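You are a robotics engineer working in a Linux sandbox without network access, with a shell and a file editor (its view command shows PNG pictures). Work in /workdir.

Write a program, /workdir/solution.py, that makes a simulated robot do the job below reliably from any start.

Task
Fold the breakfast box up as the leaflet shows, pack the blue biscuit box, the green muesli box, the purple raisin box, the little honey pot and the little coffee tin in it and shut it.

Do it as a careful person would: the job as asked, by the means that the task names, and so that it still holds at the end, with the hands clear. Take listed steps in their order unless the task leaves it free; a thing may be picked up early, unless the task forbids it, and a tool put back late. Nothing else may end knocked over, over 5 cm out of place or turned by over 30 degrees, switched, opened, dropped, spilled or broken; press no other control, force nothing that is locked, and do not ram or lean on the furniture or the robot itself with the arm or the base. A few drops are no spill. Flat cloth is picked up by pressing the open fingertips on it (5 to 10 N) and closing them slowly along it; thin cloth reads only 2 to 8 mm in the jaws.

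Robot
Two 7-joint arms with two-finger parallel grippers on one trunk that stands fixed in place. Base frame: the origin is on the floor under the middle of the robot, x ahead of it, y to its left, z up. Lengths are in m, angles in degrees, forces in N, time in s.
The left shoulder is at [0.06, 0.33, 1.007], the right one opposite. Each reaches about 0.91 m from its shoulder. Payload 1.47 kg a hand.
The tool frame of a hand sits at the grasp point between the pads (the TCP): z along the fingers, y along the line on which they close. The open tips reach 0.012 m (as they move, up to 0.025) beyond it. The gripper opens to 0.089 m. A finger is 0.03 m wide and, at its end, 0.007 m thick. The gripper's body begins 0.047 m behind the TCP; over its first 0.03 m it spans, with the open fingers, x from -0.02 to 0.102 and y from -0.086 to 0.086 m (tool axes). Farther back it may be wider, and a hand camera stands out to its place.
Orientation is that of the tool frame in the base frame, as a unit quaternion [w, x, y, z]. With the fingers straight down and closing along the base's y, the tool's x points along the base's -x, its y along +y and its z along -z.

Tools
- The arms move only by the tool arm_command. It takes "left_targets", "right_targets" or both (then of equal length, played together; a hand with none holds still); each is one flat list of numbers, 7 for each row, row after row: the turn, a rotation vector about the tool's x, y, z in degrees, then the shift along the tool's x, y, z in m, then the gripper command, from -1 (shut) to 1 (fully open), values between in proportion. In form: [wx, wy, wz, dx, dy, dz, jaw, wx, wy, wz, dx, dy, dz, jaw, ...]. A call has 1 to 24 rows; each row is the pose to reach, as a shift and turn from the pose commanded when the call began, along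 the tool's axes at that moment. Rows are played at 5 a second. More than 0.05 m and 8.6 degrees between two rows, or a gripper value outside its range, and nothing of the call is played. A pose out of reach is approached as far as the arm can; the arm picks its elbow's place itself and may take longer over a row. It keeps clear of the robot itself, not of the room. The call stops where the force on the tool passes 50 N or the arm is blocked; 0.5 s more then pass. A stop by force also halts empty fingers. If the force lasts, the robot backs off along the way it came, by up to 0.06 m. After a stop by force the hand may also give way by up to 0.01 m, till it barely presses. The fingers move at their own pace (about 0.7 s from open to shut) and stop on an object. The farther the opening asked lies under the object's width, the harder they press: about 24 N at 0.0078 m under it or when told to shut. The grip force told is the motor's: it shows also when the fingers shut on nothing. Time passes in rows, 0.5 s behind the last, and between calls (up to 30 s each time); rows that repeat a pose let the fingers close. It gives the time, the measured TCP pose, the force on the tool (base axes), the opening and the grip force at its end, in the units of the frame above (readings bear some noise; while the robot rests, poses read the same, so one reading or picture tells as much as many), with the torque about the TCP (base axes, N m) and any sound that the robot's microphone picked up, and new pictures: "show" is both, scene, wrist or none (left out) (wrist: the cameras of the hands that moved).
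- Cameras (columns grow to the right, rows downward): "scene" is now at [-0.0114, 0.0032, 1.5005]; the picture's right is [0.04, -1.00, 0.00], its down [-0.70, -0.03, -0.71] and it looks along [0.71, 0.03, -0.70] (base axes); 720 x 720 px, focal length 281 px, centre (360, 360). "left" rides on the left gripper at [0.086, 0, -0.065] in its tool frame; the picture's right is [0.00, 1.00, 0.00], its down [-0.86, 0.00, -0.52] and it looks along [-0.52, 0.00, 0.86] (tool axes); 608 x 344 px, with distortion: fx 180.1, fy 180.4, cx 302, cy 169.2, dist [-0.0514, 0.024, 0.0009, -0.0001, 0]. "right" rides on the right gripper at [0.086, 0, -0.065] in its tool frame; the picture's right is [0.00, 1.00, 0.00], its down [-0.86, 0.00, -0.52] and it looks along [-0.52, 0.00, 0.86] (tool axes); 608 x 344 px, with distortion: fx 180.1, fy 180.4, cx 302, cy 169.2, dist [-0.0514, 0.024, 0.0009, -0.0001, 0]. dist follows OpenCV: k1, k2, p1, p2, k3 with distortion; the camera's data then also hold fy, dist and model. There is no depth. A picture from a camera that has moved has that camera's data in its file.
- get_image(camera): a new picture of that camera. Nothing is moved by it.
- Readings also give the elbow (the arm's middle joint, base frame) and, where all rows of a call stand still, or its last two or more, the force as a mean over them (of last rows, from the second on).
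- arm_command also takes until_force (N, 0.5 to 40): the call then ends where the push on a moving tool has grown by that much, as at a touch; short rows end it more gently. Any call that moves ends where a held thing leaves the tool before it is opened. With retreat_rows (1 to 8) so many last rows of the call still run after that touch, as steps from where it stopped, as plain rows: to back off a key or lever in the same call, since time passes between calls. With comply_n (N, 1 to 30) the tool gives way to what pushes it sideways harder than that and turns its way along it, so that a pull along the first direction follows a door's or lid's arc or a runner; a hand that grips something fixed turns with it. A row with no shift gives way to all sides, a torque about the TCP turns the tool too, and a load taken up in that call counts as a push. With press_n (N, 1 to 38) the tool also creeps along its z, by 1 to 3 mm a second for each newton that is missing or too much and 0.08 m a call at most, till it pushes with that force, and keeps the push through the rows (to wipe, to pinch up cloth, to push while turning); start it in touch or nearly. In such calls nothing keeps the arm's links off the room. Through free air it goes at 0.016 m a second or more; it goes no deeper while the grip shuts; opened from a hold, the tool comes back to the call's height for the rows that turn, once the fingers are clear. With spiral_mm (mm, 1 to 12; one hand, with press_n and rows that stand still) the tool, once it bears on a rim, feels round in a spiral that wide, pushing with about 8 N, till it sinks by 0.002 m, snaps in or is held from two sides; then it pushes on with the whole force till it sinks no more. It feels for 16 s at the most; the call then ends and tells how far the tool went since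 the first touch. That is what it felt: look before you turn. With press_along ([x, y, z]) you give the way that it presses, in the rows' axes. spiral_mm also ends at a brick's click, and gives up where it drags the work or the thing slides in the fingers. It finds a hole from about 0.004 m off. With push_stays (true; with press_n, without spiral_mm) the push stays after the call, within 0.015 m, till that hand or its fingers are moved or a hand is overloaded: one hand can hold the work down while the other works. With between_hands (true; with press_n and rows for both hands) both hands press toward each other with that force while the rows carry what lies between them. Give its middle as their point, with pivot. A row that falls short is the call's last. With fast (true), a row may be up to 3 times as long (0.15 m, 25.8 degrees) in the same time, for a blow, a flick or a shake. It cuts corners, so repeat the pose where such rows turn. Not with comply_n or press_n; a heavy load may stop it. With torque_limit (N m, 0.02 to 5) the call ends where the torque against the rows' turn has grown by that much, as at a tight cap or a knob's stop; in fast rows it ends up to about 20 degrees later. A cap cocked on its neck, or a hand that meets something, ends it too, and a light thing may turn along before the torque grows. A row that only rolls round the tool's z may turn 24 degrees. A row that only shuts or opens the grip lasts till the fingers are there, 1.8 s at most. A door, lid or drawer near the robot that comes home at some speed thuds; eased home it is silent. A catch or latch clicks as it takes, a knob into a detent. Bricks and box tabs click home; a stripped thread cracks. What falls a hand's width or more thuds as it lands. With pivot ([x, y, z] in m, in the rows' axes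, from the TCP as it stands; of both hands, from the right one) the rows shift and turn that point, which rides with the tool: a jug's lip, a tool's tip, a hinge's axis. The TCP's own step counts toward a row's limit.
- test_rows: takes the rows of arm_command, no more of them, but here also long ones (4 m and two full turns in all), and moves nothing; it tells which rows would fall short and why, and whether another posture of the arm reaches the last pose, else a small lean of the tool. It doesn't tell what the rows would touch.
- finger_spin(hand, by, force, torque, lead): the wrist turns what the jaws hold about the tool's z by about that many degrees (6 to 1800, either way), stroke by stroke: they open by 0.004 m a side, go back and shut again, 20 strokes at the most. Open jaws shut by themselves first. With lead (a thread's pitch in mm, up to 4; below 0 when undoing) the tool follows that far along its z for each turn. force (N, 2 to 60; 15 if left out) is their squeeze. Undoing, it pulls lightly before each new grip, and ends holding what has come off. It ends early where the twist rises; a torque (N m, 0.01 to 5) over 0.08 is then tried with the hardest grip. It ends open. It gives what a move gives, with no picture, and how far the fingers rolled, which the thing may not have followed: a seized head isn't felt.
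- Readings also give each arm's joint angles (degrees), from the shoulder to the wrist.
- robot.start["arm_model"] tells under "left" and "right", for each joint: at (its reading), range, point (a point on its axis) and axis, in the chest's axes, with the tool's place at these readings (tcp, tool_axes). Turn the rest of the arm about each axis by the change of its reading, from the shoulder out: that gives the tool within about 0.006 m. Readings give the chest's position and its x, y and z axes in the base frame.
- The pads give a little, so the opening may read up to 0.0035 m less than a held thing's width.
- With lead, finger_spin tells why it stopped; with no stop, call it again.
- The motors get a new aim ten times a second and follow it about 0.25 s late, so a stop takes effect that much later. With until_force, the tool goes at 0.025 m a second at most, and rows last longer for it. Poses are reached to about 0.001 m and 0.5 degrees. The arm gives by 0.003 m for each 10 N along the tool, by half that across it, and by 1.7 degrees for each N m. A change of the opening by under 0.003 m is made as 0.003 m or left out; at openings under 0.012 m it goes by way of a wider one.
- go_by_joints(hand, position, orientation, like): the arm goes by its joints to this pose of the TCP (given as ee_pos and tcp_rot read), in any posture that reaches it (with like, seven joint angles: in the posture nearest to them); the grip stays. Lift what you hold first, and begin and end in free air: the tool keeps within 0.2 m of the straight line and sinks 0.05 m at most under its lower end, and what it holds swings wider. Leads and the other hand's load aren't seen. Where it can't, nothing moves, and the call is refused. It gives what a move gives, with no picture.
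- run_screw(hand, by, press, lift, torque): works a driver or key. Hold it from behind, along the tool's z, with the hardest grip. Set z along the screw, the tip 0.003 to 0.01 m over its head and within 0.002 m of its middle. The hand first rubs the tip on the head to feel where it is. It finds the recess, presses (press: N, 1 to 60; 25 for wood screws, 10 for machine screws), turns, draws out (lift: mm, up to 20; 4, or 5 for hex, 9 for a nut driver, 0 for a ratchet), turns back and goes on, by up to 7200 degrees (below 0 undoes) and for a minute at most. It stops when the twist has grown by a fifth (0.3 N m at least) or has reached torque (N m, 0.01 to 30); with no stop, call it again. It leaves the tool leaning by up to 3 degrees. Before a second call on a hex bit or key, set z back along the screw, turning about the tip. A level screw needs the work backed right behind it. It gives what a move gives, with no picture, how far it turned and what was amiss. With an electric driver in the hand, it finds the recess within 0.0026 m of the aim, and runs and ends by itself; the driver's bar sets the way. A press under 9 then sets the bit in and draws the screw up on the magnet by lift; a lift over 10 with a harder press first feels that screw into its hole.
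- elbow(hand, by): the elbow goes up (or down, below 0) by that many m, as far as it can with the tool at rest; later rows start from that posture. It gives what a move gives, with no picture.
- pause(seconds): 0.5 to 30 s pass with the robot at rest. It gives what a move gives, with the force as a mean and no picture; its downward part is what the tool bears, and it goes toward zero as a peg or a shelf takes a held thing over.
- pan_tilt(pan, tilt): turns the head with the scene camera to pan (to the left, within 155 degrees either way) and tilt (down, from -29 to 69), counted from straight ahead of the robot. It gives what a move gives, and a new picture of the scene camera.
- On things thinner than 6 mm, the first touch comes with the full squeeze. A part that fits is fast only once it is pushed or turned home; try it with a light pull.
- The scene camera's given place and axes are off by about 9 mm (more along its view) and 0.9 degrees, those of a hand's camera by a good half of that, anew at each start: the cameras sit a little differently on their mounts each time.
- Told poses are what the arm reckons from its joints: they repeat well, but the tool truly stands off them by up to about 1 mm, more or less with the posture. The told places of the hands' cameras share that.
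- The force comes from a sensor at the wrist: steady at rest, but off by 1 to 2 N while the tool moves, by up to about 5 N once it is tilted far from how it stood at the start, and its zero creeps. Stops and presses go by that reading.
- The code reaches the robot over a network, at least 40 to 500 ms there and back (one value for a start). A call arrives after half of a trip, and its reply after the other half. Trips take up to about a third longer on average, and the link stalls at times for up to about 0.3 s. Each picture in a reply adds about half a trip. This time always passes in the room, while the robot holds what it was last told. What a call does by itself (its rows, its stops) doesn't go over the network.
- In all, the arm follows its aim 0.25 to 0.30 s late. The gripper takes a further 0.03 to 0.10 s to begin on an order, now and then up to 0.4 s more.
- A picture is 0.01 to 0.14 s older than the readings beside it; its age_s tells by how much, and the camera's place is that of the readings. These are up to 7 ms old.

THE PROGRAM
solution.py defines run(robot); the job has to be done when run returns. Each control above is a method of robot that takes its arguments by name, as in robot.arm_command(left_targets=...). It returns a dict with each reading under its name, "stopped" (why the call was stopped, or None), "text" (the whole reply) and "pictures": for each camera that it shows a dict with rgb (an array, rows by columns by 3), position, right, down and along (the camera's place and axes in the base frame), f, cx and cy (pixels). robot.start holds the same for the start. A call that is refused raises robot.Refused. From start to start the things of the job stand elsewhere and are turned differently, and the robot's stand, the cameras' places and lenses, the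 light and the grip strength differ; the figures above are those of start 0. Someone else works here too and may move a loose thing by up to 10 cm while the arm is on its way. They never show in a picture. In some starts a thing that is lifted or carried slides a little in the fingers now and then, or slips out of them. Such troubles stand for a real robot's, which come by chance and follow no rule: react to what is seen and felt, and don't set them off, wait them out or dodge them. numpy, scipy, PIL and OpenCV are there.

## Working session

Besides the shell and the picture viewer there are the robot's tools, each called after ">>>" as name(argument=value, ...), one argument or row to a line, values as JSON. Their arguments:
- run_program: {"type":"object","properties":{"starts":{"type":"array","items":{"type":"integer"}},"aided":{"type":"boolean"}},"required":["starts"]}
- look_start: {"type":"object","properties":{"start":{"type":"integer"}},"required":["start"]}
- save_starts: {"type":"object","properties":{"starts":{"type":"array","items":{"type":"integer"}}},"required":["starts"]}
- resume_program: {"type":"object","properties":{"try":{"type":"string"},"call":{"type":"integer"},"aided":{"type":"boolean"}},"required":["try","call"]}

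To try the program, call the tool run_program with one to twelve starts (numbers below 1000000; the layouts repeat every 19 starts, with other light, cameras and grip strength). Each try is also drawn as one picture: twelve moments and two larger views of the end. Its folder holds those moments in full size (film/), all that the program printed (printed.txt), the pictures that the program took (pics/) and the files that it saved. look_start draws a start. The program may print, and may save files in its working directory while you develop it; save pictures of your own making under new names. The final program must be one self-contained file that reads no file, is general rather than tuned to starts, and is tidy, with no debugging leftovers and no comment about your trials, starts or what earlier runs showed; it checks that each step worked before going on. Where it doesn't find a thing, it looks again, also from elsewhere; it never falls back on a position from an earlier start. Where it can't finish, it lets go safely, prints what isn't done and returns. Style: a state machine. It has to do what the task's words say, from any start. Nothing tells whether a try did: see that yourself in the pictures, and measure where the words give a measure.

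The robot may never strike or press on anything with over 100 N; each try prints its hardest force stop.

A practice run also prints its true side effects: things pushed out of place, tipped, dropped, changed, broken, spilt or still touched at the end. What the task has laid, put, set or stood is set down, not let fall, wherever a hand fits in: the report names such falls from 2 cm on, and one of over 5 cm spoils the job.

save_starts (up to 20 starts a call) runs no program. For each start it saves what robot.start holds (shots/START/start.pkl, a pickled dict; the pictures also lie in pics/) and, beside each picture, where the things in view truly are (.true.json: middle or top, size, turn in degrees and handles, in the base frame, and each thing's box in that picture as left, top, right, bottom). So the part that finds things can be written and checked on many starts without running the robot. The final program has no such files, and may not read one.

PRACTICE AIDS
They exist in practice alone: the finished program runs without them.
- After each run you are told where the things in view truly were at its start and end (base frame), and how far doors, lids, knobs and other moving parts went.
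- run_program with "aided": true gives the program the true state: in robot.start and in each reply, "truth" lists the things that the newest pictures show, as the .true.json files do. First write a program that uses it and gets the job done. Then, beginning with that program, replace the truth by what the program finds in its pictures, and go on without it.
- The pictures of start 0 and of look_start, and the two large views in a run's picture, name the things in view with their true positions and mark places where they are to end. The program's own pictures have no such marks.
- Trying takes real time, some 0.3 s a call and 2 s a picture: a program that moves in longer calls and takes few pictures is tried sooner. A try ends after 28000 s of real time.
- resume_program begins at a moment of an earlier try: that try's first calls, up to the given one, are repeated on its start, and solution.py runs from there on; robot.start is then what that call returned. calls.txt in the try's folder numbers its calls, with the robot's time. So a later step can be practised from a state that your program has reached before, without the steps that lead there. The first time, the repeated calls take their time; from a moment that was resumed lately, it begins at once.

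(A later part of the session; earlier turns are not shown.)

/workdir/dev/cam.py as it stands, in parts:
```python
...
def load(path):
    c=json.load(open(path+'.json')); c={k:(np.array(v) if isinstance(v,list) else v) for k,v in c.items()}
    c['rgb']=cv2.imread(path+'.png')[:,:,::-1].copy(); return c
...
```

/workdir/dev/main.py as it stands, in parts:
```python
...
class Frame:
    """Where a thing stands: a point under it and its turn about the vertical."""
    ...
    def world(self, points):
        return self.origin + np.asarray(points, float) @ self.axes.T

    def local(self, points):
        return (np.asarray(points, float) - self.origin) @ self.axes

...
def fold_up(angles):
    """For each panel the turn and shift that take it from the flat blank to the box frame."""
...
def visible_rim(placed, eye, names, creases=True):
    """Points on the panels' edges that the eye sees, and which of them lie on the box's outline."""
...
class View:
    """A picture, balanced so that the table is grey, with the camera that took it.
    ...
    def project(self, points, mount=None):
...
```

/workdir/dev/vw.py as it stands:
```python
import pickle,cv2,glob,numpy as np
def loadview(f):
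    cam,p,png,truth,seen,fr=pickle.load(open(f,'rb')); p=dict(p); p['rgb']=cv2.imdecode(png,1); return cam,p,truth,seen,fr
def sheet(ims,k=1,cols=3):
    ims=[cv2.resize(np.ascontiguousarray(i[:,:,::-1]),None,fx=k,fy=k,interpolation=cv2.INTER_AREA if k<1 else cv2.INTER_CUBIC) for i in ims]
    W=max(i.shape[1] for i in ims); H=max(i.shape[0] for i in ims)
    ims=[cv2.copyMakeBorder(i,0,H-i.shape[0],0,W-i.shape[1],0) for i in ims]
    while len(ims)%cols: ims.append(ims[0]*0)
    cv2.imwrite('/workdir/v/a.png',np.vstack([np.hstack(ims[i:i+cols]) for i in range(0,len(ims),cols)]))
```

>>> run_program(
  starts=[9],
  aided=true,
)

```text
start 9: the program ran to its end; ended at 1290 s after 439 calls; force stops 0; side effects: none; picture: runs/034_start9/film.png
truly, at the start (base frame, m): breakfast box middle [0.5, -0.082, 0.741], turned -84.0 degrees; blue biscuit box middle [0.702, 0.236, 0.75], turned 6.0 degrees; breakfast box inside top [0.501, -0.081, 0.743], turned -84.0 degrees; green muesli box middle [0.622, -0.304, 0.75], turned -153.0 degrees; purple raisin box middle [0.582, 0.238, 0.749], turned 155.0 degrees; little honey pot middle [0.535, -0.399, 0.75], turned 70.0 degrees; little coffee tin middle [0.778, 0.092, 0.75], turned -45.0 degrees; breakfast box right front ear middle [0.42, -0.217, 0.741], turned to -0.0 degrees (shut 90.0, open 0.0); breakfast box right side middle [0.512, -0.208, 0.741], turned to 0.0 degrees (shut 90.0, open 0.0); breakfast box front wall middle [0.408, -0.091, 0.741], turned to -0.0 degrees (shut 90.0, open 0.0); breakfast box wall top middle [0.38, -0.094, 0.741], turned to -0.0 degrees (shut 90.0, open 0.0); breakfast box left back ear middle [0.578, 0.053, 0.741], turned to 0.0 degrees (shut 90.0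, open 0.0); breakfast box inner wall middle [0.352, -0.096, 0.741], turned to -0.0 degrees (shut 90.0, open 0.0); breakfast box left lid wing middle [0.669, 0.051, 0.741], turned to 0.0 degrees (shut 90.0, open 0.0); breakfast box left side middle [0.487, 0.044, 0.741], turned to 0.0 degrees (shut 90.0, open 0.0); breakfast box right back ear middle [0.603, -0.198, 0.741], turned to 0.0 degrees (shut 90.0, open 0.0)
truly, at the end (base frame, m): breakfast box middle [0.492, -0.103, 0.741], turned 0.0 degrees; breakfast box inside top [0.492, -0.102, 0.743], turned 0.0 degrees; purple raisin box middle [0.491, -0.128, 0.752], turned -180.0 degrees; little coffee tin middle [0.426, -0.131, 0.753], turned -103.0 degrees; breakfast box wall top middle [0.492, -0.167, 0.792], turned to 86.6 degrees (shut 90.0, open 0.0); breakfast box front wall middle [0.492, -0.17, 0.767], turned to 89.4 degrees (shut 90.0, open 0.0); breakfast box inner wall middle [0.492, -0.163, 0.767], turned to 92.6 degrees (shut 90.0, open 0.0); breakfast box lid flap middle [0.492, -0.159, 0.772], turned to 87.7 degrees (shut 90.0, open 0.0); breakfast box left side middle [0.391, -0.103, 0.767], turned to 89.2 degrees (shut 90.0, open 0.0); breakfast box left lid wing middle [0.395, -0.099, 0.774], turned to 88.7 degrees (shut 90.0, open 0.0); breakfast box lid middle [0.492, -0.096, 0.792], turned to 91.9 degrees (shut 90.0, open 0.0); breakfast box left back ear middle [0.419, -0.04, 0.767], turned to 89.4 degrees (shut 90.0, open 0.0)
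truly, parts that move: breakfast box right front ear turns from 90 (shut) to 0 (open) degrees: -0 at the start, -3.9 to 143.8 on the way, 89.6 at the end; breakfast box right side turns from 90 (shut) to 0 (open) degrees: 0 at the start, 0 to 136.5 on the way, 89.2 at the end; breakfast box front wall turns from 90 (shut) to 0 (open) degrees: -0 at the start, -0.1 to 90.7 on the way, 89.4 at the end; breakfast box wall top turns from 90 (shut) to 0 (open) degrees: -0 at the start, -0.3 to 97.4 on the way, 86.6 at the end; breakfast box left back ear turns from 90 (shut) to 0 (open) degrees: 0 at the start, -4.4 to 152.7 on the way, 89.4 at the end; breakfast box inner wall turns from 90 (shut) to 0 (open) degrees: -0 at the start, -0 to 108.2 on the way, 92.6 at the end; breakfast box left lid wing turns from 90 (shut) to 0 (open) degrees: 0 at the start, 0 to 150.1 on the way, 88.7 at the end; breakfast box left side turns from 90 (shut) to 0 (open) degrees: 0 at the start, 0 to 136.7 on the way, 89.2 at the end
```

View /workdir/runs/034_start9/film.png

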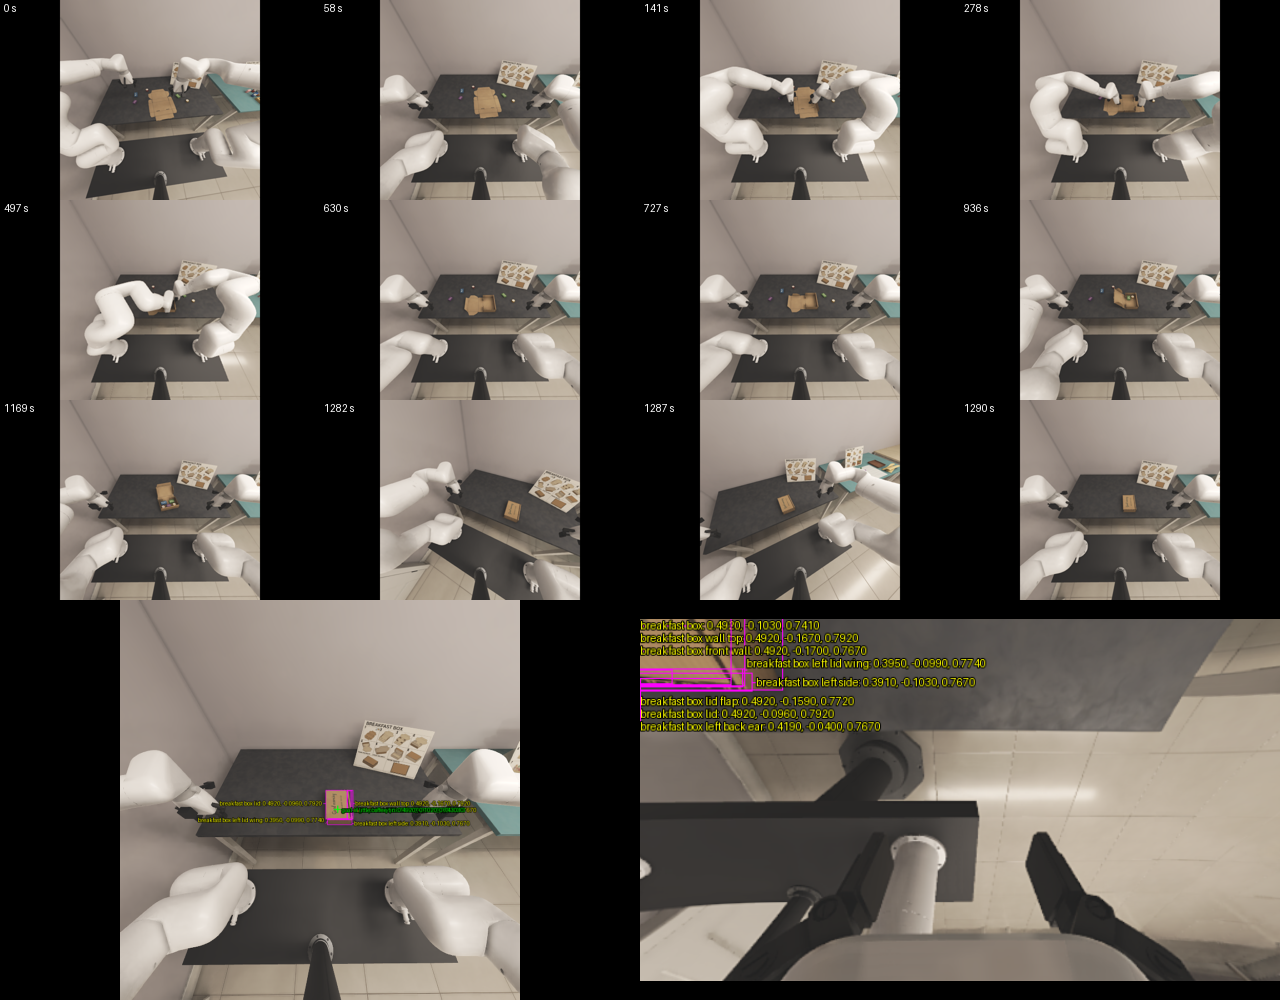

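```bash
cd /workdir && grep -v "^ *[0-9]* .*travel [lr](" runs/034_start9/log.txt | grep -v "pic:" | cut -c1-170 | head -330
```

```text
  1 survey>take_posture l(300,420,220) F(0,0,0) w89 box(500,-82,1;-84,0)
  2 survey>take_posture r(300,-420,220) F(0,0,0) w89
== sides at 23 t=49 real=66 cpu=2
   box [ 0.499 -0.083] -84.0 err [-1.3 -1.4] -0.0
 30 work>feel l(-30,0,10) F(0,0,0) w0
 31 sides>work l(-31,-1,3) F(-2,-1,14) w0
 34 work>feel r(177,1,6) F(0,0,0) w89 j3=33,j7=106
 35 sides>work r(167,-1,2) F(7,0,-1) w89 j3=30,j7=115 box(-2,2,1;0,0) rS=8
 36 sides>work r(118,1,39) F(3,-1,1) w89 j3=36,j7=115 rS=88
 37 sides>work r(88,1,29) F(4,0,5) w89 j3=35,j7=120 rbE=-2 rfE=-2 rS=136
 38 work>pause l(-32,-1,3) F(-3,-2,15) w0 r(88,1,28) F(3,0,4) w89 j3=35,j7=120 rbE=-4 rfE=-4
 39 sides>work r(152,0,80) F(0,0,0) w89 j3=38,j7=105 rbE=-1 rfE=-1 rS=81
 40 sides>work l(-30,0,10) F(-1,0,0) w0
 41 sides>work l(-30,0,75) F(-1,0,0) w0
== sides at 41 t=105 real=145 cpu=4
   angle right side: 79 true 80.6
   box [ 0.499 -0.083] -84.0 err [-1.2 -1.8] 0.0
 51 work>feel r(30,0,13) F(0,0,0) w0
 52 sides>work r(31,-1,8) F(0,-3,22) w0
 55 work>feel l(-177,-2,6) F(0,0,0) w89 j3=30,j7=148
 56 sides>work l(-168,2,1) F(-6,1,-1) w89 j3=31,j7=141 box(0,2,1;-0,0) lS=7
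 57 sides>work l(-118,0,39) F(-2,0,1) w89 j3=34,j7=146 lS=90
 58 sides>work l(-90,0,28) F(-5,0,3) w89 j3=32,j7=150 lbE=-2 lfE=-2 lS=136
 59 work>pause l(-90,0,28) F(-4,0,3) w89 j3=32,j7=150 r(33,0,8) F(2,-2,21) w0 lbE=-4 lfE=-4
 60 sides>work l(-152,0,80) F(0,0,0) w89 j3=36,j7=139 lbE=-1 lfE=-1 lS=81
 61 sides>work r(30,-1,13) F(0,1,0) w0
 62 sides>work r(30,0,79) F(0,0,0) w0
== sides at 62 t=173 real=253 cpu=6
   angle left side: 79 true 80.7
   box [ 0.499 -0.082] -84.0 err [-1.5 -0.3] -0.0
== ears at 69 t=190 real=277 cpu=7
 72 bring_box>feel r(21,-87,31) F(0,0,0) w40
 73 stage>bring_box r(21,-83,30) F(-1,-1,4) w3 rS=90
 74 stage>bring_box r(102,1,29) F(-1,-1,2) w3 j3=40,j7=-46 box(1,2,1;0,0)
 75 stage>bring_box r(101,0,98) F(0,0,-1) w34 j3=46,j7=-48 rS=81
== ears at 75 t=209 real=316 cpu=8
   box [ 0.49 -0.1 ] 0.2 err [-0.5 -2.2] 0.2
 83 work>feel l(0,105,11) F(0,0,0) w0
 84 ears>work l(-1,106,6) F(-4,3,21) w0
 87 work>feel r(140,-86,16) F(0,0,0) w0
 88 ears>work r(65,-36,16) F(0,-1,0) w0 rfE=144
 89 work>pause l(-1,106,6) F(-4,2,20) w0 r(66,-36,16) F(-1,-1,0) w0
 90 ears>work r(71,-95,74) F(0,0,0) w0 rfE=84 rS=79
 92 work>feel r(-140,-87,16) F(0,0,0) w0
 93 ears>work r(-65,-37,16) F(0,-1,0) w0 lfE=143
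 94 work>pause l(-1,106,6) F(-3,2,20) w0 r(-65,-37,16) F(1,0,0) w0
 95 ears>work r(-70,-95,75) F(0,0,0) w0 lfE=83
 96 ears>work l(0,105,11) F(0,0,0) w0
 97 ears>work l(0,105,77) F(0,0,0) w0 j3=31,j7=119
== ears at 97 t=279 real=497 cpu=10
   angle right front ear: 92 true 84.1
   angle left front ear: 92 true 83.4
   box [ 0.49 -0.1 ] 0.1 err [-1.2 -2.1] 0.1
104 work>feel r(0,-105,11) F(0,0,0) w0
105 ears>work r(0,-105,6) F(-3,1,21) w0
109 work>feel l(139,87,16) F(0,0,0) w0
110 ears>work l(69,32,16) F(0,0,0) w0 rbE=150
111 work>pause l(69,32,16) F(0,0,0) w0 r(0,-105,6) F(-3,1,21) w0 rS=77
112 ears>work l(70,95,76) F(0,0,0) w0 rbE=88
114 work>feel l(-140,87,16) F(0,0,0) w0
115 ears>work l(-71,32,16) F(0,1,0) w0 lbE=153 lS=78
116 work>pause l(-71,33,16) F(0,0,0) w0 r(0,-105,6) F(-2,1,20) w0
117 ears>work l(-70,96,75) F(0,0,0) w0 lbE=89
118 ears>work r(1,-105,11) F(0,0,0) w0
119 ears>work r(0,-105,77) F(0,0,0) w0
== ears at 119 t=354 real=695 cpu=12
   angle right back ear: 92 true 87.7
   angle left back ear: 92 true 89.4
   box [ 0.49  -0.101] -0.1 err [-0.4 -1.6] -0.1
127 work>feel r(0,-105,11) F(1,0,0) w0
128 ears>work r(-1,-105,6) F(-3,1,21) w0
131 work>feel l(80,103,16) F(0,0,0) w0
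132 ears>work l(72,30,16) F(-1,0,0) w0 rbE=153 rS=74
133 work>pause l(72,30,16) F(-1,0,0) w0 r(0,-105,6) F(-2,1,21) w0
134 ears>work l(71,95,76) F(0,0,0) w0 rbE=91
135 ears>work r(0,-105,11) F(0,0,0) w0
136 ears>work r(0,-105,76) F(0,1,0) w0
== ears at 136 t=406 real=810 cpu=13
   angle right back ear: 92 true 91.2
   box [ 0.49  -0.101] -0.1 err [-0.4 -1.6] -0.1
== front_wall at 142 t=420 real=835 cpu=15
145 work>feel l(-105,27,8) F(0,0,0) w40 j3=147,j7=123
146 front_wall>work l(-101,27,7) F(1,0,3) w3 j3=148,j7=124 lS=90
147 front_wall>work l(-101,27,7) F(-4,3,23) w3 j3=148,j7=123
149 work>feel r(3,-195,6) F(0,0,0) w45
150 front_wall>work r(-2,-186,2) F(1,-6,0) w45 box(1,4,1;1,0) FW=3
151 front_wall>work r(0,-99,92) F(0,-2,1) w45 FW=71 IW=8 lfE=88 WT=9
152 front_wall>work r(1,-41,56) F(-1,-3,5) w46 FW=91 IW=13 lfE=95 rfE=107 rS=86 WT=74
153 front_wall>work r(1,-40,54) F(-2,-3,11) w46 IW=8 rS=88 WT=81
154 work>pause l(-100,28,7) F(-1,2,19) w3 j3=148,j7=123 r(1,-40,53) F(-2,-3,10) w46
155 front_wall>work r(1,-131,120) F(0,0,0) w45 FW=51 IW=2 lfE=87 rfE=84 WT=46
157 front_wall>work r(20,-64,80) F(0,-1,1) w40 FW=83 lfE=89 rfE=88 rS=80 WT=54
158 front_wall>work r(20,-50,31) F(0,0,2) w31 FW=89 IW=33 rfE=92 rS=92 WT=97  ## stopped in row 22 (right hand): the held thing left the tool
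159 front_wall>work l(-100,27,6) F(-4,4,21) w3 j3=147,j7=123 r(22,-54,9) F(0,3,4) w26 IW=61 rfE=90
160 front_wall>work r(21,-59,9) F(0,5,4) w18 box(1,1,1;0,0) IW=93 rS=89 WT=76
161 work>pause l(-100,26,6) F(-2,2,19) w3 j3=147,j7=122 r(21,-63,9) F(0,1,5) w9 IW=108 WT=72
162 front_wall>work r(21,-64,11) F(1,1,-6) w9 box(1,-0,3;0,1)
163 work>pause l(-99,26,6) F(-2,1,19) w3 j3=147,j7=122 r(21,-64,12) F(1,1,-5) w9
164 front_wall>work r(20,-63,80) F(0,0,0) w30 box(2,1,1;0,0) IW=103 WT=76
166 front_wall>work r(30,-61,58) F(0,0,0) w0
167 front_wall>work r(31,-60,52) F(-12,-3,28) w0 IW=90 WT=89  ## heard: click, click
168 work>pause l(-99,26,6) F(0,0,17) w3 j3=147,j7=122 r(31,-60,52) F(-12,-3,28) w0
169 front_wall>work r(31,-61,58) F(0,0,0) w0
170 front_wall>work r(30,-62,84) F(0,0,0) w0
171 front_wall>work l(-100,27,6) F(-1,0,3) w3 j3=147,j7=122
172 front_wall>work l(-102,28,76) F(0,0,0) w34 j3=142,j7=128
== front_wall at 172 t=520 real=1035 cpu=15
   angle front wall: 90 true 89.4
   angle wall top: 90 true 90.8
   angle inner wall: 90 true 88.4
   box [ 0.492 -0.101] 0.4 err [ 0.8 -1.9] 0.4
== lid_edges at 178 t=532 real=1053 cpu=18
184 move_thing>feel l(93,334,11) F(0,0,0) w54 j3=148,j7=-32
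185 park>move_thing l(92,334,8) F(0,0,0) w35 j3=148,j7=-32 raisin(90,335,9;155,0)
186 park>move_thing l(82,460,36) F(0,0,0) w35 j3=142,j7=-45 raisin(80,460,37;155,0)
187 move_thing>feel l(82,460,8) F(0,0,1) w35 j3=142,j7=-49 raisin(80,460,9;155,0)  ## stopped in row 9 (left hand): touch
188 park>move_thing l(81,460,88) F(0,0,0) w41 j3=135,j7=-43
== lid_edges at 188 t=558 real=1084 cpu=18
   box [ 0.492 -0.101] 0.3 err [ 0.6 -1.9] 0.3
197 work>feel r(-10,169,9) F(1,0,0) w0 j3=-1,j7=-175
198 lid_edges>work r(-11,169,3) F(-1,-1,18) w0 j3=5,j7=-175
201 work>feel l(-2,306,6) F(0,0,0) w88 j3=152,j7=98
202 lid_edges>work l(1,298,2) F(2,6,-2) w88 j3=150,j7=89 box(0,-0,2;-0,0) FL=9
203 lid_edges>work l(0,256,29) F(0,4,2) w89 j3=148,j7=98 FL=89
204 lid_edges>work l(0,289,80) F(0,0,0) w88 j3=139,j7=100 FL=46
205 lid_edges>work r(-9,170,9) F(1,0,0) w0 j3=14,j7=-166
206 lid_edges>work r(-9,169,74) F(1,0,0) w0 j3=13,j7=-162
== lid_edges at 206 t=612 real=1164 cpu=20
   angle flap: 45 true 45.7
   box [ 0.493 -0.103] 0.6 err [ 1.2 -1.6] 0.6
217 work>feel r(-9,170,10) F(1,0,0) w0 j3=1,j7=-176
218 lid_edges>work r(-10,169,3) F(-1,-1,19) w0 j3=6,j7=-175
221 work>feel l(163,198,6) F(0,0,0) w30 j3=149,j7=18
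222 lid_edges>work l(155,194,5) F(8,0,-1) w30 j3=150,j7=3 rW=11
223 lid_edges>work l(155,193,5) F(7,-1,-2) w30 j3=152,j7=-1 rW=13
224 lid_edges>work l(113,195,31) F(3,0,2) w30 j3=146,j7=8 rW=90
225 lid_edges>work l(86,195,18) F(2,2,3) w30 j3=147,j7=8 rW=149
226 work>pause l(85,195,17) F(2,0,2) w30 j3=147,j7=8 r(-11,169,3) F(-2,-1,19) w0 j3=6,j7=-175 rW=152
227 lid_edges>work l(146,195,80) F(0,0,0) w30 j3=146,j7=9 rW=90
228 lid_edges>work r(-9,169,9) F(1,0,0) w0 j3=14,j7=-167
229 lid_edges>work r(-9,169,74) F(1,0,0) w0 j3=13,j7=-162
== lid_edges at 229 t=686 real=1270 cpu=22
   angle right wing: 88 true 90.2
   box [ 0.494 -0.102] 1.0 err [ 2.  -1.6] 0.0
239 bring_box>feel r(-35,-35,30) F(0,0,0) w40
240 stage>bring_box r(-34,-35,28) F(0,-1,4) w10
241 stage>bring_box r(0,-63,28) F(-1,-1,4) w10 box(-2,-0,1;0,0)
242 stage>bring_box r(0,-64,98) F(0,0,0) w34
== lid_edges at 242 t=720 real=1310 cpu=25
   box [ 0.53  -0.131] 0.4 err [ 1.7 -1.2] 0.4
248 work>feel r(20,169,10) F(1,0,0) w0
249 lid_edges>work r(20,168,3) F(0,0,17) w0
253 work>feel l(-164,192,7) F(0,0,0) w30 j3=55,j7=-103
254 lid_edges>work l(-155,198,2) F(-6,1,-1) w30 j3=60,j7=-125 lW=5
255 lid_edges>work l(-155,198,2) F(-6,2,-1) w30 j3=58,j7=-122 lW=7
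256 lid_edges>work l(-113,194,30) F(-3,0,2) w30 j3=58,j7=-120 lW=88
257 lid_edges>work l(-86,195,17) F(-2,-1,3) w30 j3=53,j7=-120 lW=150
258 work>pause l(-86,195,17) F(-1,-1,3) w30 j3=53,j7=-120 r(22,168,3) F(3,1,16) w0
259 lid_edges>work l(-147,195,80) F(0,1,0) w30 j3=80,j7=-132 lW=89
260 lid_edges>work r(20,169,9) F(1,0,0) w0
261 lid_edges>work r(20,169,74) F(1,0,-1) w0
== lid_edges at 261 t=782 real=1389 cpu=27
   angle left wing: 88 true 89.2
   box [ 0.53  -0.132] 0.3 err [ 1.9 -1.7] 0.3
== back_wall at 269 t=798 real=1409 cpu=29
271 work>feel r(1,-64,11) F(0,0,0) w40
272 back_wall>work r(1,-64,8) F(0,0,5) w9 box(-2,-0,1;-0,0)
275 back_wall>work r(1,-65,9) F(0,1,3) w9 box(-1,-1,11;-0,9)
276 work>feel l(0,290,20) F(0,1,-1) w0 j3=36,j7=-48
277 back_wall>work l(1,226,20) F(-1,8,0) w0 j3=40,j7=-47 box(0,-5,11;-0,8) FL=53
278 back_wall>work r(1,-66,8) F(1,-4,4) w9 box(-1,-2,2;-0,0) LID=8 FL=48
279 back_wall>work l(0,80,115) F(0,2,0) w0 j3=47,j7=-30 box(-1,-0,2;-0,0) BW=80 FL=45
280 back_wall>work l(1,61,111) F(0,2,0) w0 j3=47,j7=-29 BW=90 IW=91
281 work>pause l(1,61,111) F(0,2,0) w0 j3=47,j7=-29 r(1,-64,8) F(1,-1,1) w9
282 back_wall>work l(0,260,80) F(0,1,-1) w0 j3=41,j7=-42 BW=44 LID=1
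283 back_wall>work r(0,-63,78) F(0,0,-1) w34
== back_wall at 283 t=845 real=1480 cpu=30
   angle back wall: 50 true 43.7
   box [ 0.531 -0.134] -0.2 err [ 2.6 -2.3] -0.2
== packing at 289 t=858 real=1495 cpu=32
293 move_thing>feel r(91,-171,13) F(0,0,0) w79
294 packing>move_thing r(91,-171,8) F(0,0,0) w60
295 packing>move_thing r(47,26,76) F(0,0,-1) w60 muesli(48,27,78;-180,0)
296 move_thing>feel r(48,25,11) F(0,0,0) w60 muesli(48,26,13;-180,0)  ## stopped in row 18 (right hand): touch
297 packing>move_thing r(47,25,92) F(0,0,-1) w66
== packing at 297 t=885 real=1521 cpu=32
   box [ 0.531 -0.134] -0.1 err [ 2.  -2.2] -0.1
306 move_thing>feel r(4,-265,10) F(0,0,0) w55
307 packing>move_thing r(4,-265,8) F(0,0,0) w36
308 packing>move_thing r(62,-24,76) F(0,0,-1) w36 honey(62,-24,78;40,0)
309 move_thing>feel r(62,-24,11) F(0,0,0) w36 honey(62,-24,13;40,0)  ## stopped in row 18 (right hand): touch
310 packing>move_thing r(61,-24,91) F(0,0,0) w42
== packing at 310 t=924 real=1565 cpu=34
   box [ 0.531 -0.134] -0.1 err [ 2.3 -2. ] -0.1
317 bring_box>feel r(105,14,31) F(0,0,0) w40
318 stage>bring_box r(104,15,29) F(0,-1,3) w10
319 stage>bring_box r(0,-63,29) F(0,0,3) w10 box(-3,1,1;0,0) muesli(47,26,13;179,0) honey(62,-25,13;40,0)
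320 stage>bring_box r(0,-64,98) F(0,0,-1) w34 WT=87
== packing at 320 t=956 real=1605 cpu=38
   box [ 0.486 -0.096] -75.0 err [-4.3  1. ] -0.0
330 move_thing>feel l(-262,290,14) F(0,0,0) w89
331 packing>move_thing l(-262,290,8) F(0,0,1) w70 biscuit(-266,292,10;80,0)
332 packing>move_thing l(-184,8,38) F(-1,0,0) w70 j3=43,j7=-113 biscuit(-184,12,40;4,0)
333 packing>move_thing l(-43,25,77) F(0,0,0) w70 j3=41,j7=-107 biscuit(-43,29,79;0,0)
334 move_thing>feel l(-42,25,11) F(0,0,1) w70 j3=37,j7=-104 biscuit(-42,29,13;0,0)  ## stopped in row 18 (left hand): touch
335 packing>move_thing l(-43,25,93) F(-1,0,0) w76 j3=41,j7=-107
== packing at 335 t=1003 real=1660 cpu=40
   box [ 0.486 -0.096] -75.0 err [-4.2  1.8] 0.0
349 move_thing>feel l(-420,195,13) F(0,0,0) w69
350 packing>move_thing l(-420,195,9) F(0,0,1) w50 raisin(-421,196,9;-130,0)
351 packing>move_thing l(-113,-10,76) F(0,0,0) w50 j3=41,j7=-112 raisin(-112,-9,77;180,0)
352 packing>move_thing l(0,-22,75) F(-1,0,0) w50 j3=37,j7=-102 raisin(-0,-20,76;180,0)
353 move_thing>feel l(0,-22,11) F(0,0,1) w50 j3=34,j7=-100 raisin(-0,-20,12;180,0)  ## stopped in row 18 (left hand): touch
354 packing>move_thing l(0,-22,92) F(0,0,0) w56 j3=38,j7=-102
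== packing at 354 t=1056 real=1720 cpu=41
   box [ 0.486 -0.096] -75.1 err [-4.2  1.8] -0.1
366 move_thing>feel l(-104,330,13) F(0,0,0) w57
367 park>move_thing l(-104,330,10) F(0,0,0) w38
368 park>move_thing l(-380,345,38) F(0,0,0) w38 coffee(-382,343,38;31,0)
369 move_thing>feel l(-380,345,10) F(0,0,0) w38 coffee(-381,344,10;31,0)  ## stopped in row 9 (left hand): touch
370 park>move_thing l(-380,345,90) F(0,0,0) w44
== packing at 370 t=1102 real=1772 cpu=43
   box [ 0.486 -0.096] -75.1 err [-4.1  2. ] -0.1
380 move_thing>feel l(-379,344,11) F(0,0,0) w57
381 packing>move_thing l(-379,344,8) F(-1,0,0) w37
382 packing>move_thing l(-181,-6,76) F(0,0,0) w37 j3=54,j7=-121 coffee(-181,-4,78;-103,0)
383 packing>move_thing l(-63,-26,76) F(-1,0,0) w37 j3=47,j7=-103 coffee(-63,-23,78;-103,0)
384 move_thing>feel l(-63,-25,11) F(-1,0,0) w37 j3=41,j7=-99 coffee(-63,-23,13;-103,0)  ## stopped in row 18 (left hand): touch
385 packing>move_thing l(-64,-25,92) F(-1,0,0) w44 j3=48,j7=-104 box(-0,3,1;-1,0) biscuit(-45,30,13;0,0) coffee(-66,-24,13;-103,0)
== packing at 385 t=1148 real=1824 cpu=44
   box [ 0.485 -0.094] -75.3 err [-4.2  1.5] 0.7
== shutting at 392 t=1168 real=1845 cpu=45
396 bring_box>feel l(-67,-10,31) F(0,0,0) w39
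397 stage>bring_box l(-67,-10,29) F(0,1,1) w10 box(-4,4,2;-75,0) biscuit(9,54,13;-75,0) IW=93 muesli(32,-39,13;104,0) coffee(-47,61,13;-178,0) honey(-13,-65,13;-36,0) rai
398 stage>bring_box l(0,-63,29) F(-1,2,4) w10 box(3,0,1;0,0) biscuit(-42,26,13;0,0) BW=42 muesli(53,24,13;-180,0) coffee(-63,-27,13;-103,0) honey(68,-25,13;40,0) raisin(2
399 stage>bring_box l(-1,-63,98) F(0,1,0) w34
== shutting at 399 t=1191 real=1867 cpu=45
   box [ 0.495 -0.102] 0.1 err [ 2.  -1.7] 0.1
410 shutting>work r(1,-67,53) F(2,0,0) w8
411 shutting>work r(1,-65,48) F(-5,-2,18) w10
414 shutting>work l(-1,97,90) F(-1,2,-1) w89 BW=88 LID=5
415 shutting>work l(-1,41,69) F(0,3,0) w89 BW=90 LID=49
416 shutting>work r(1,-100,75) F(2,0,0) w8
417 shutting>work r(0,-67,124) F(2,0,0) w24
418 shutting>work r(1,-58,89) F(2,-2,2) w25 BW=88 LID=55 FL=84
419 shutting>work l(0,34,61) F(-1,4,1) w89 r(1,-67,61) F(2,-2,1) w25 BW=90 LID=64 FL=86
420 shutting>work r(2,-53,57) F(2,-9,2) w25 box(-1,7,1;-0,0) biscuit(-46,32,13;-0,0) FL=105 muesli(50,31,13;180,0) coffee(-67,-21,13;-103,0) honey(65,-20,13;40,0) raisin(
421 shutting>work l(2,35,54) F(-1,11,3) w89 r(2,-54,47) F(3,-9,1) w26 LID=73 FL=100
422 shutting>work r(0,-68,47) F(2,0,0) w24 box(-2,1,1;-0,0) biscuit(-47,26,13;-0,0) FL=98 muesli(48,25,13;179,0) coffee(-68,-27,13;-103,0) honey(63,-26,13;40,0) raisin(-3
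423 shutting>work r(1,-109,63) F(2,0,0) w24 LID=75
424 shutting>work l(-1,26,42) F(-1,0,2) w89 box(-2,-1,1;-0,0) BW=87 LID=92 FL=88 rbE=89
425 work>pause l(-1,26,41) F(0,1,1) w89 r(1,-109,63) F(2,0,0) w24
426 shutting>work l(-1,26,121) F(0,1,0) w89 muesli(48,22,13;180,0)
== shutting at 426 t=1264 real=1968 cpu=46
   angle back wall: 90 true 87.4
   angle lid: 90 true 91.9
   box [ 0.489 -0.102] -0.3 err [-3.3  0.9] -0.3
The box is folded, packed and shut.
end t=1289 real=2003 cpu=49
```

```bash
cd /workdir && cat >> dev/vw.py <<'E'

NAME={'flap':'lid flap','right wing':'right lid wing','left wing':'left lid wing'}
def looks(pattern):
    import main as M
    for f in sorted(glob.glob(f'/workdir/runs/{pattern}/look_*.pkl')):
        before,box,angles,mounts,h=pickle.load(open(f,'rb'))
        vf=glob.glob(f.replace('look_','view_').replace('.pkl','_*.pkl'))
        if not vf: continue
        cam,p,T,seen,fr=loadview(vf[0]); t=T['breakfast box']
        ta={n:(T.get('breakfast box '+NAME.get(n,n),{}).get('now',0.) if n!='base' else 0.) for n in M.PANELS}
        yield dict(file=f,view=M.View(cam,p,mounts),before=before,box=box,angles=angles,tbox=M.Frame(*t['centre'][:2],0.74,t['yaw']),tangles=ta,T=T,tilt=t['tilt'])
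def overlay(view,box,angles,k=3,crop=True,gain=1.0):
    import main as M
    placed=M.fold_up(angles); rim=M.visible_rim(placed,box.local(view.eye()),placed)
    px=view.project(box.world(rim.points)); im=np.clip(view.rgb*gain,0,255).astype(np.uint8)
    im=cv2.resize(im,None,fx=k,fy=k,interpolation=cv2.INTER_CUBIC)
    for p,o in zip(px,rim.outline): cv2.circle(im,tuple(np.round((p+0.5)*k-0.5).astype(int)),1,(0,255,0) if o else (0,80,255),-1)
    lo=np.maximum(px.min(0)-12,0).astype(int)*k; hi=(px.max(0)+12).astype(int)*k
    return im[lo[1]:hi[1],lo[0]:hi[0]] if crop else im
E
cat > dev/t_x.py <<'E'
import sys; sys.path.insert(0,'/workdir/dev'); sys.dont_write_bytecode=True
from vw import *; from main import *
L=list(looks('034_start9')); print([l['file'][-7:-4] for l in L])
sheet([overlay(L[i]['view'],L[i]['tbox'],L[i]['tangles'],2) for i in (2,5,7,12,13,16,19,21)],1,2)
E
python3 dev/t_x.py
```

```text
['026', '046', '067', '078', '100', '123', '140', '176', '192', '211', '234', '244', '266', '287', '299', '312', '323', '341', '358', '374', '390', '404', '430']
```

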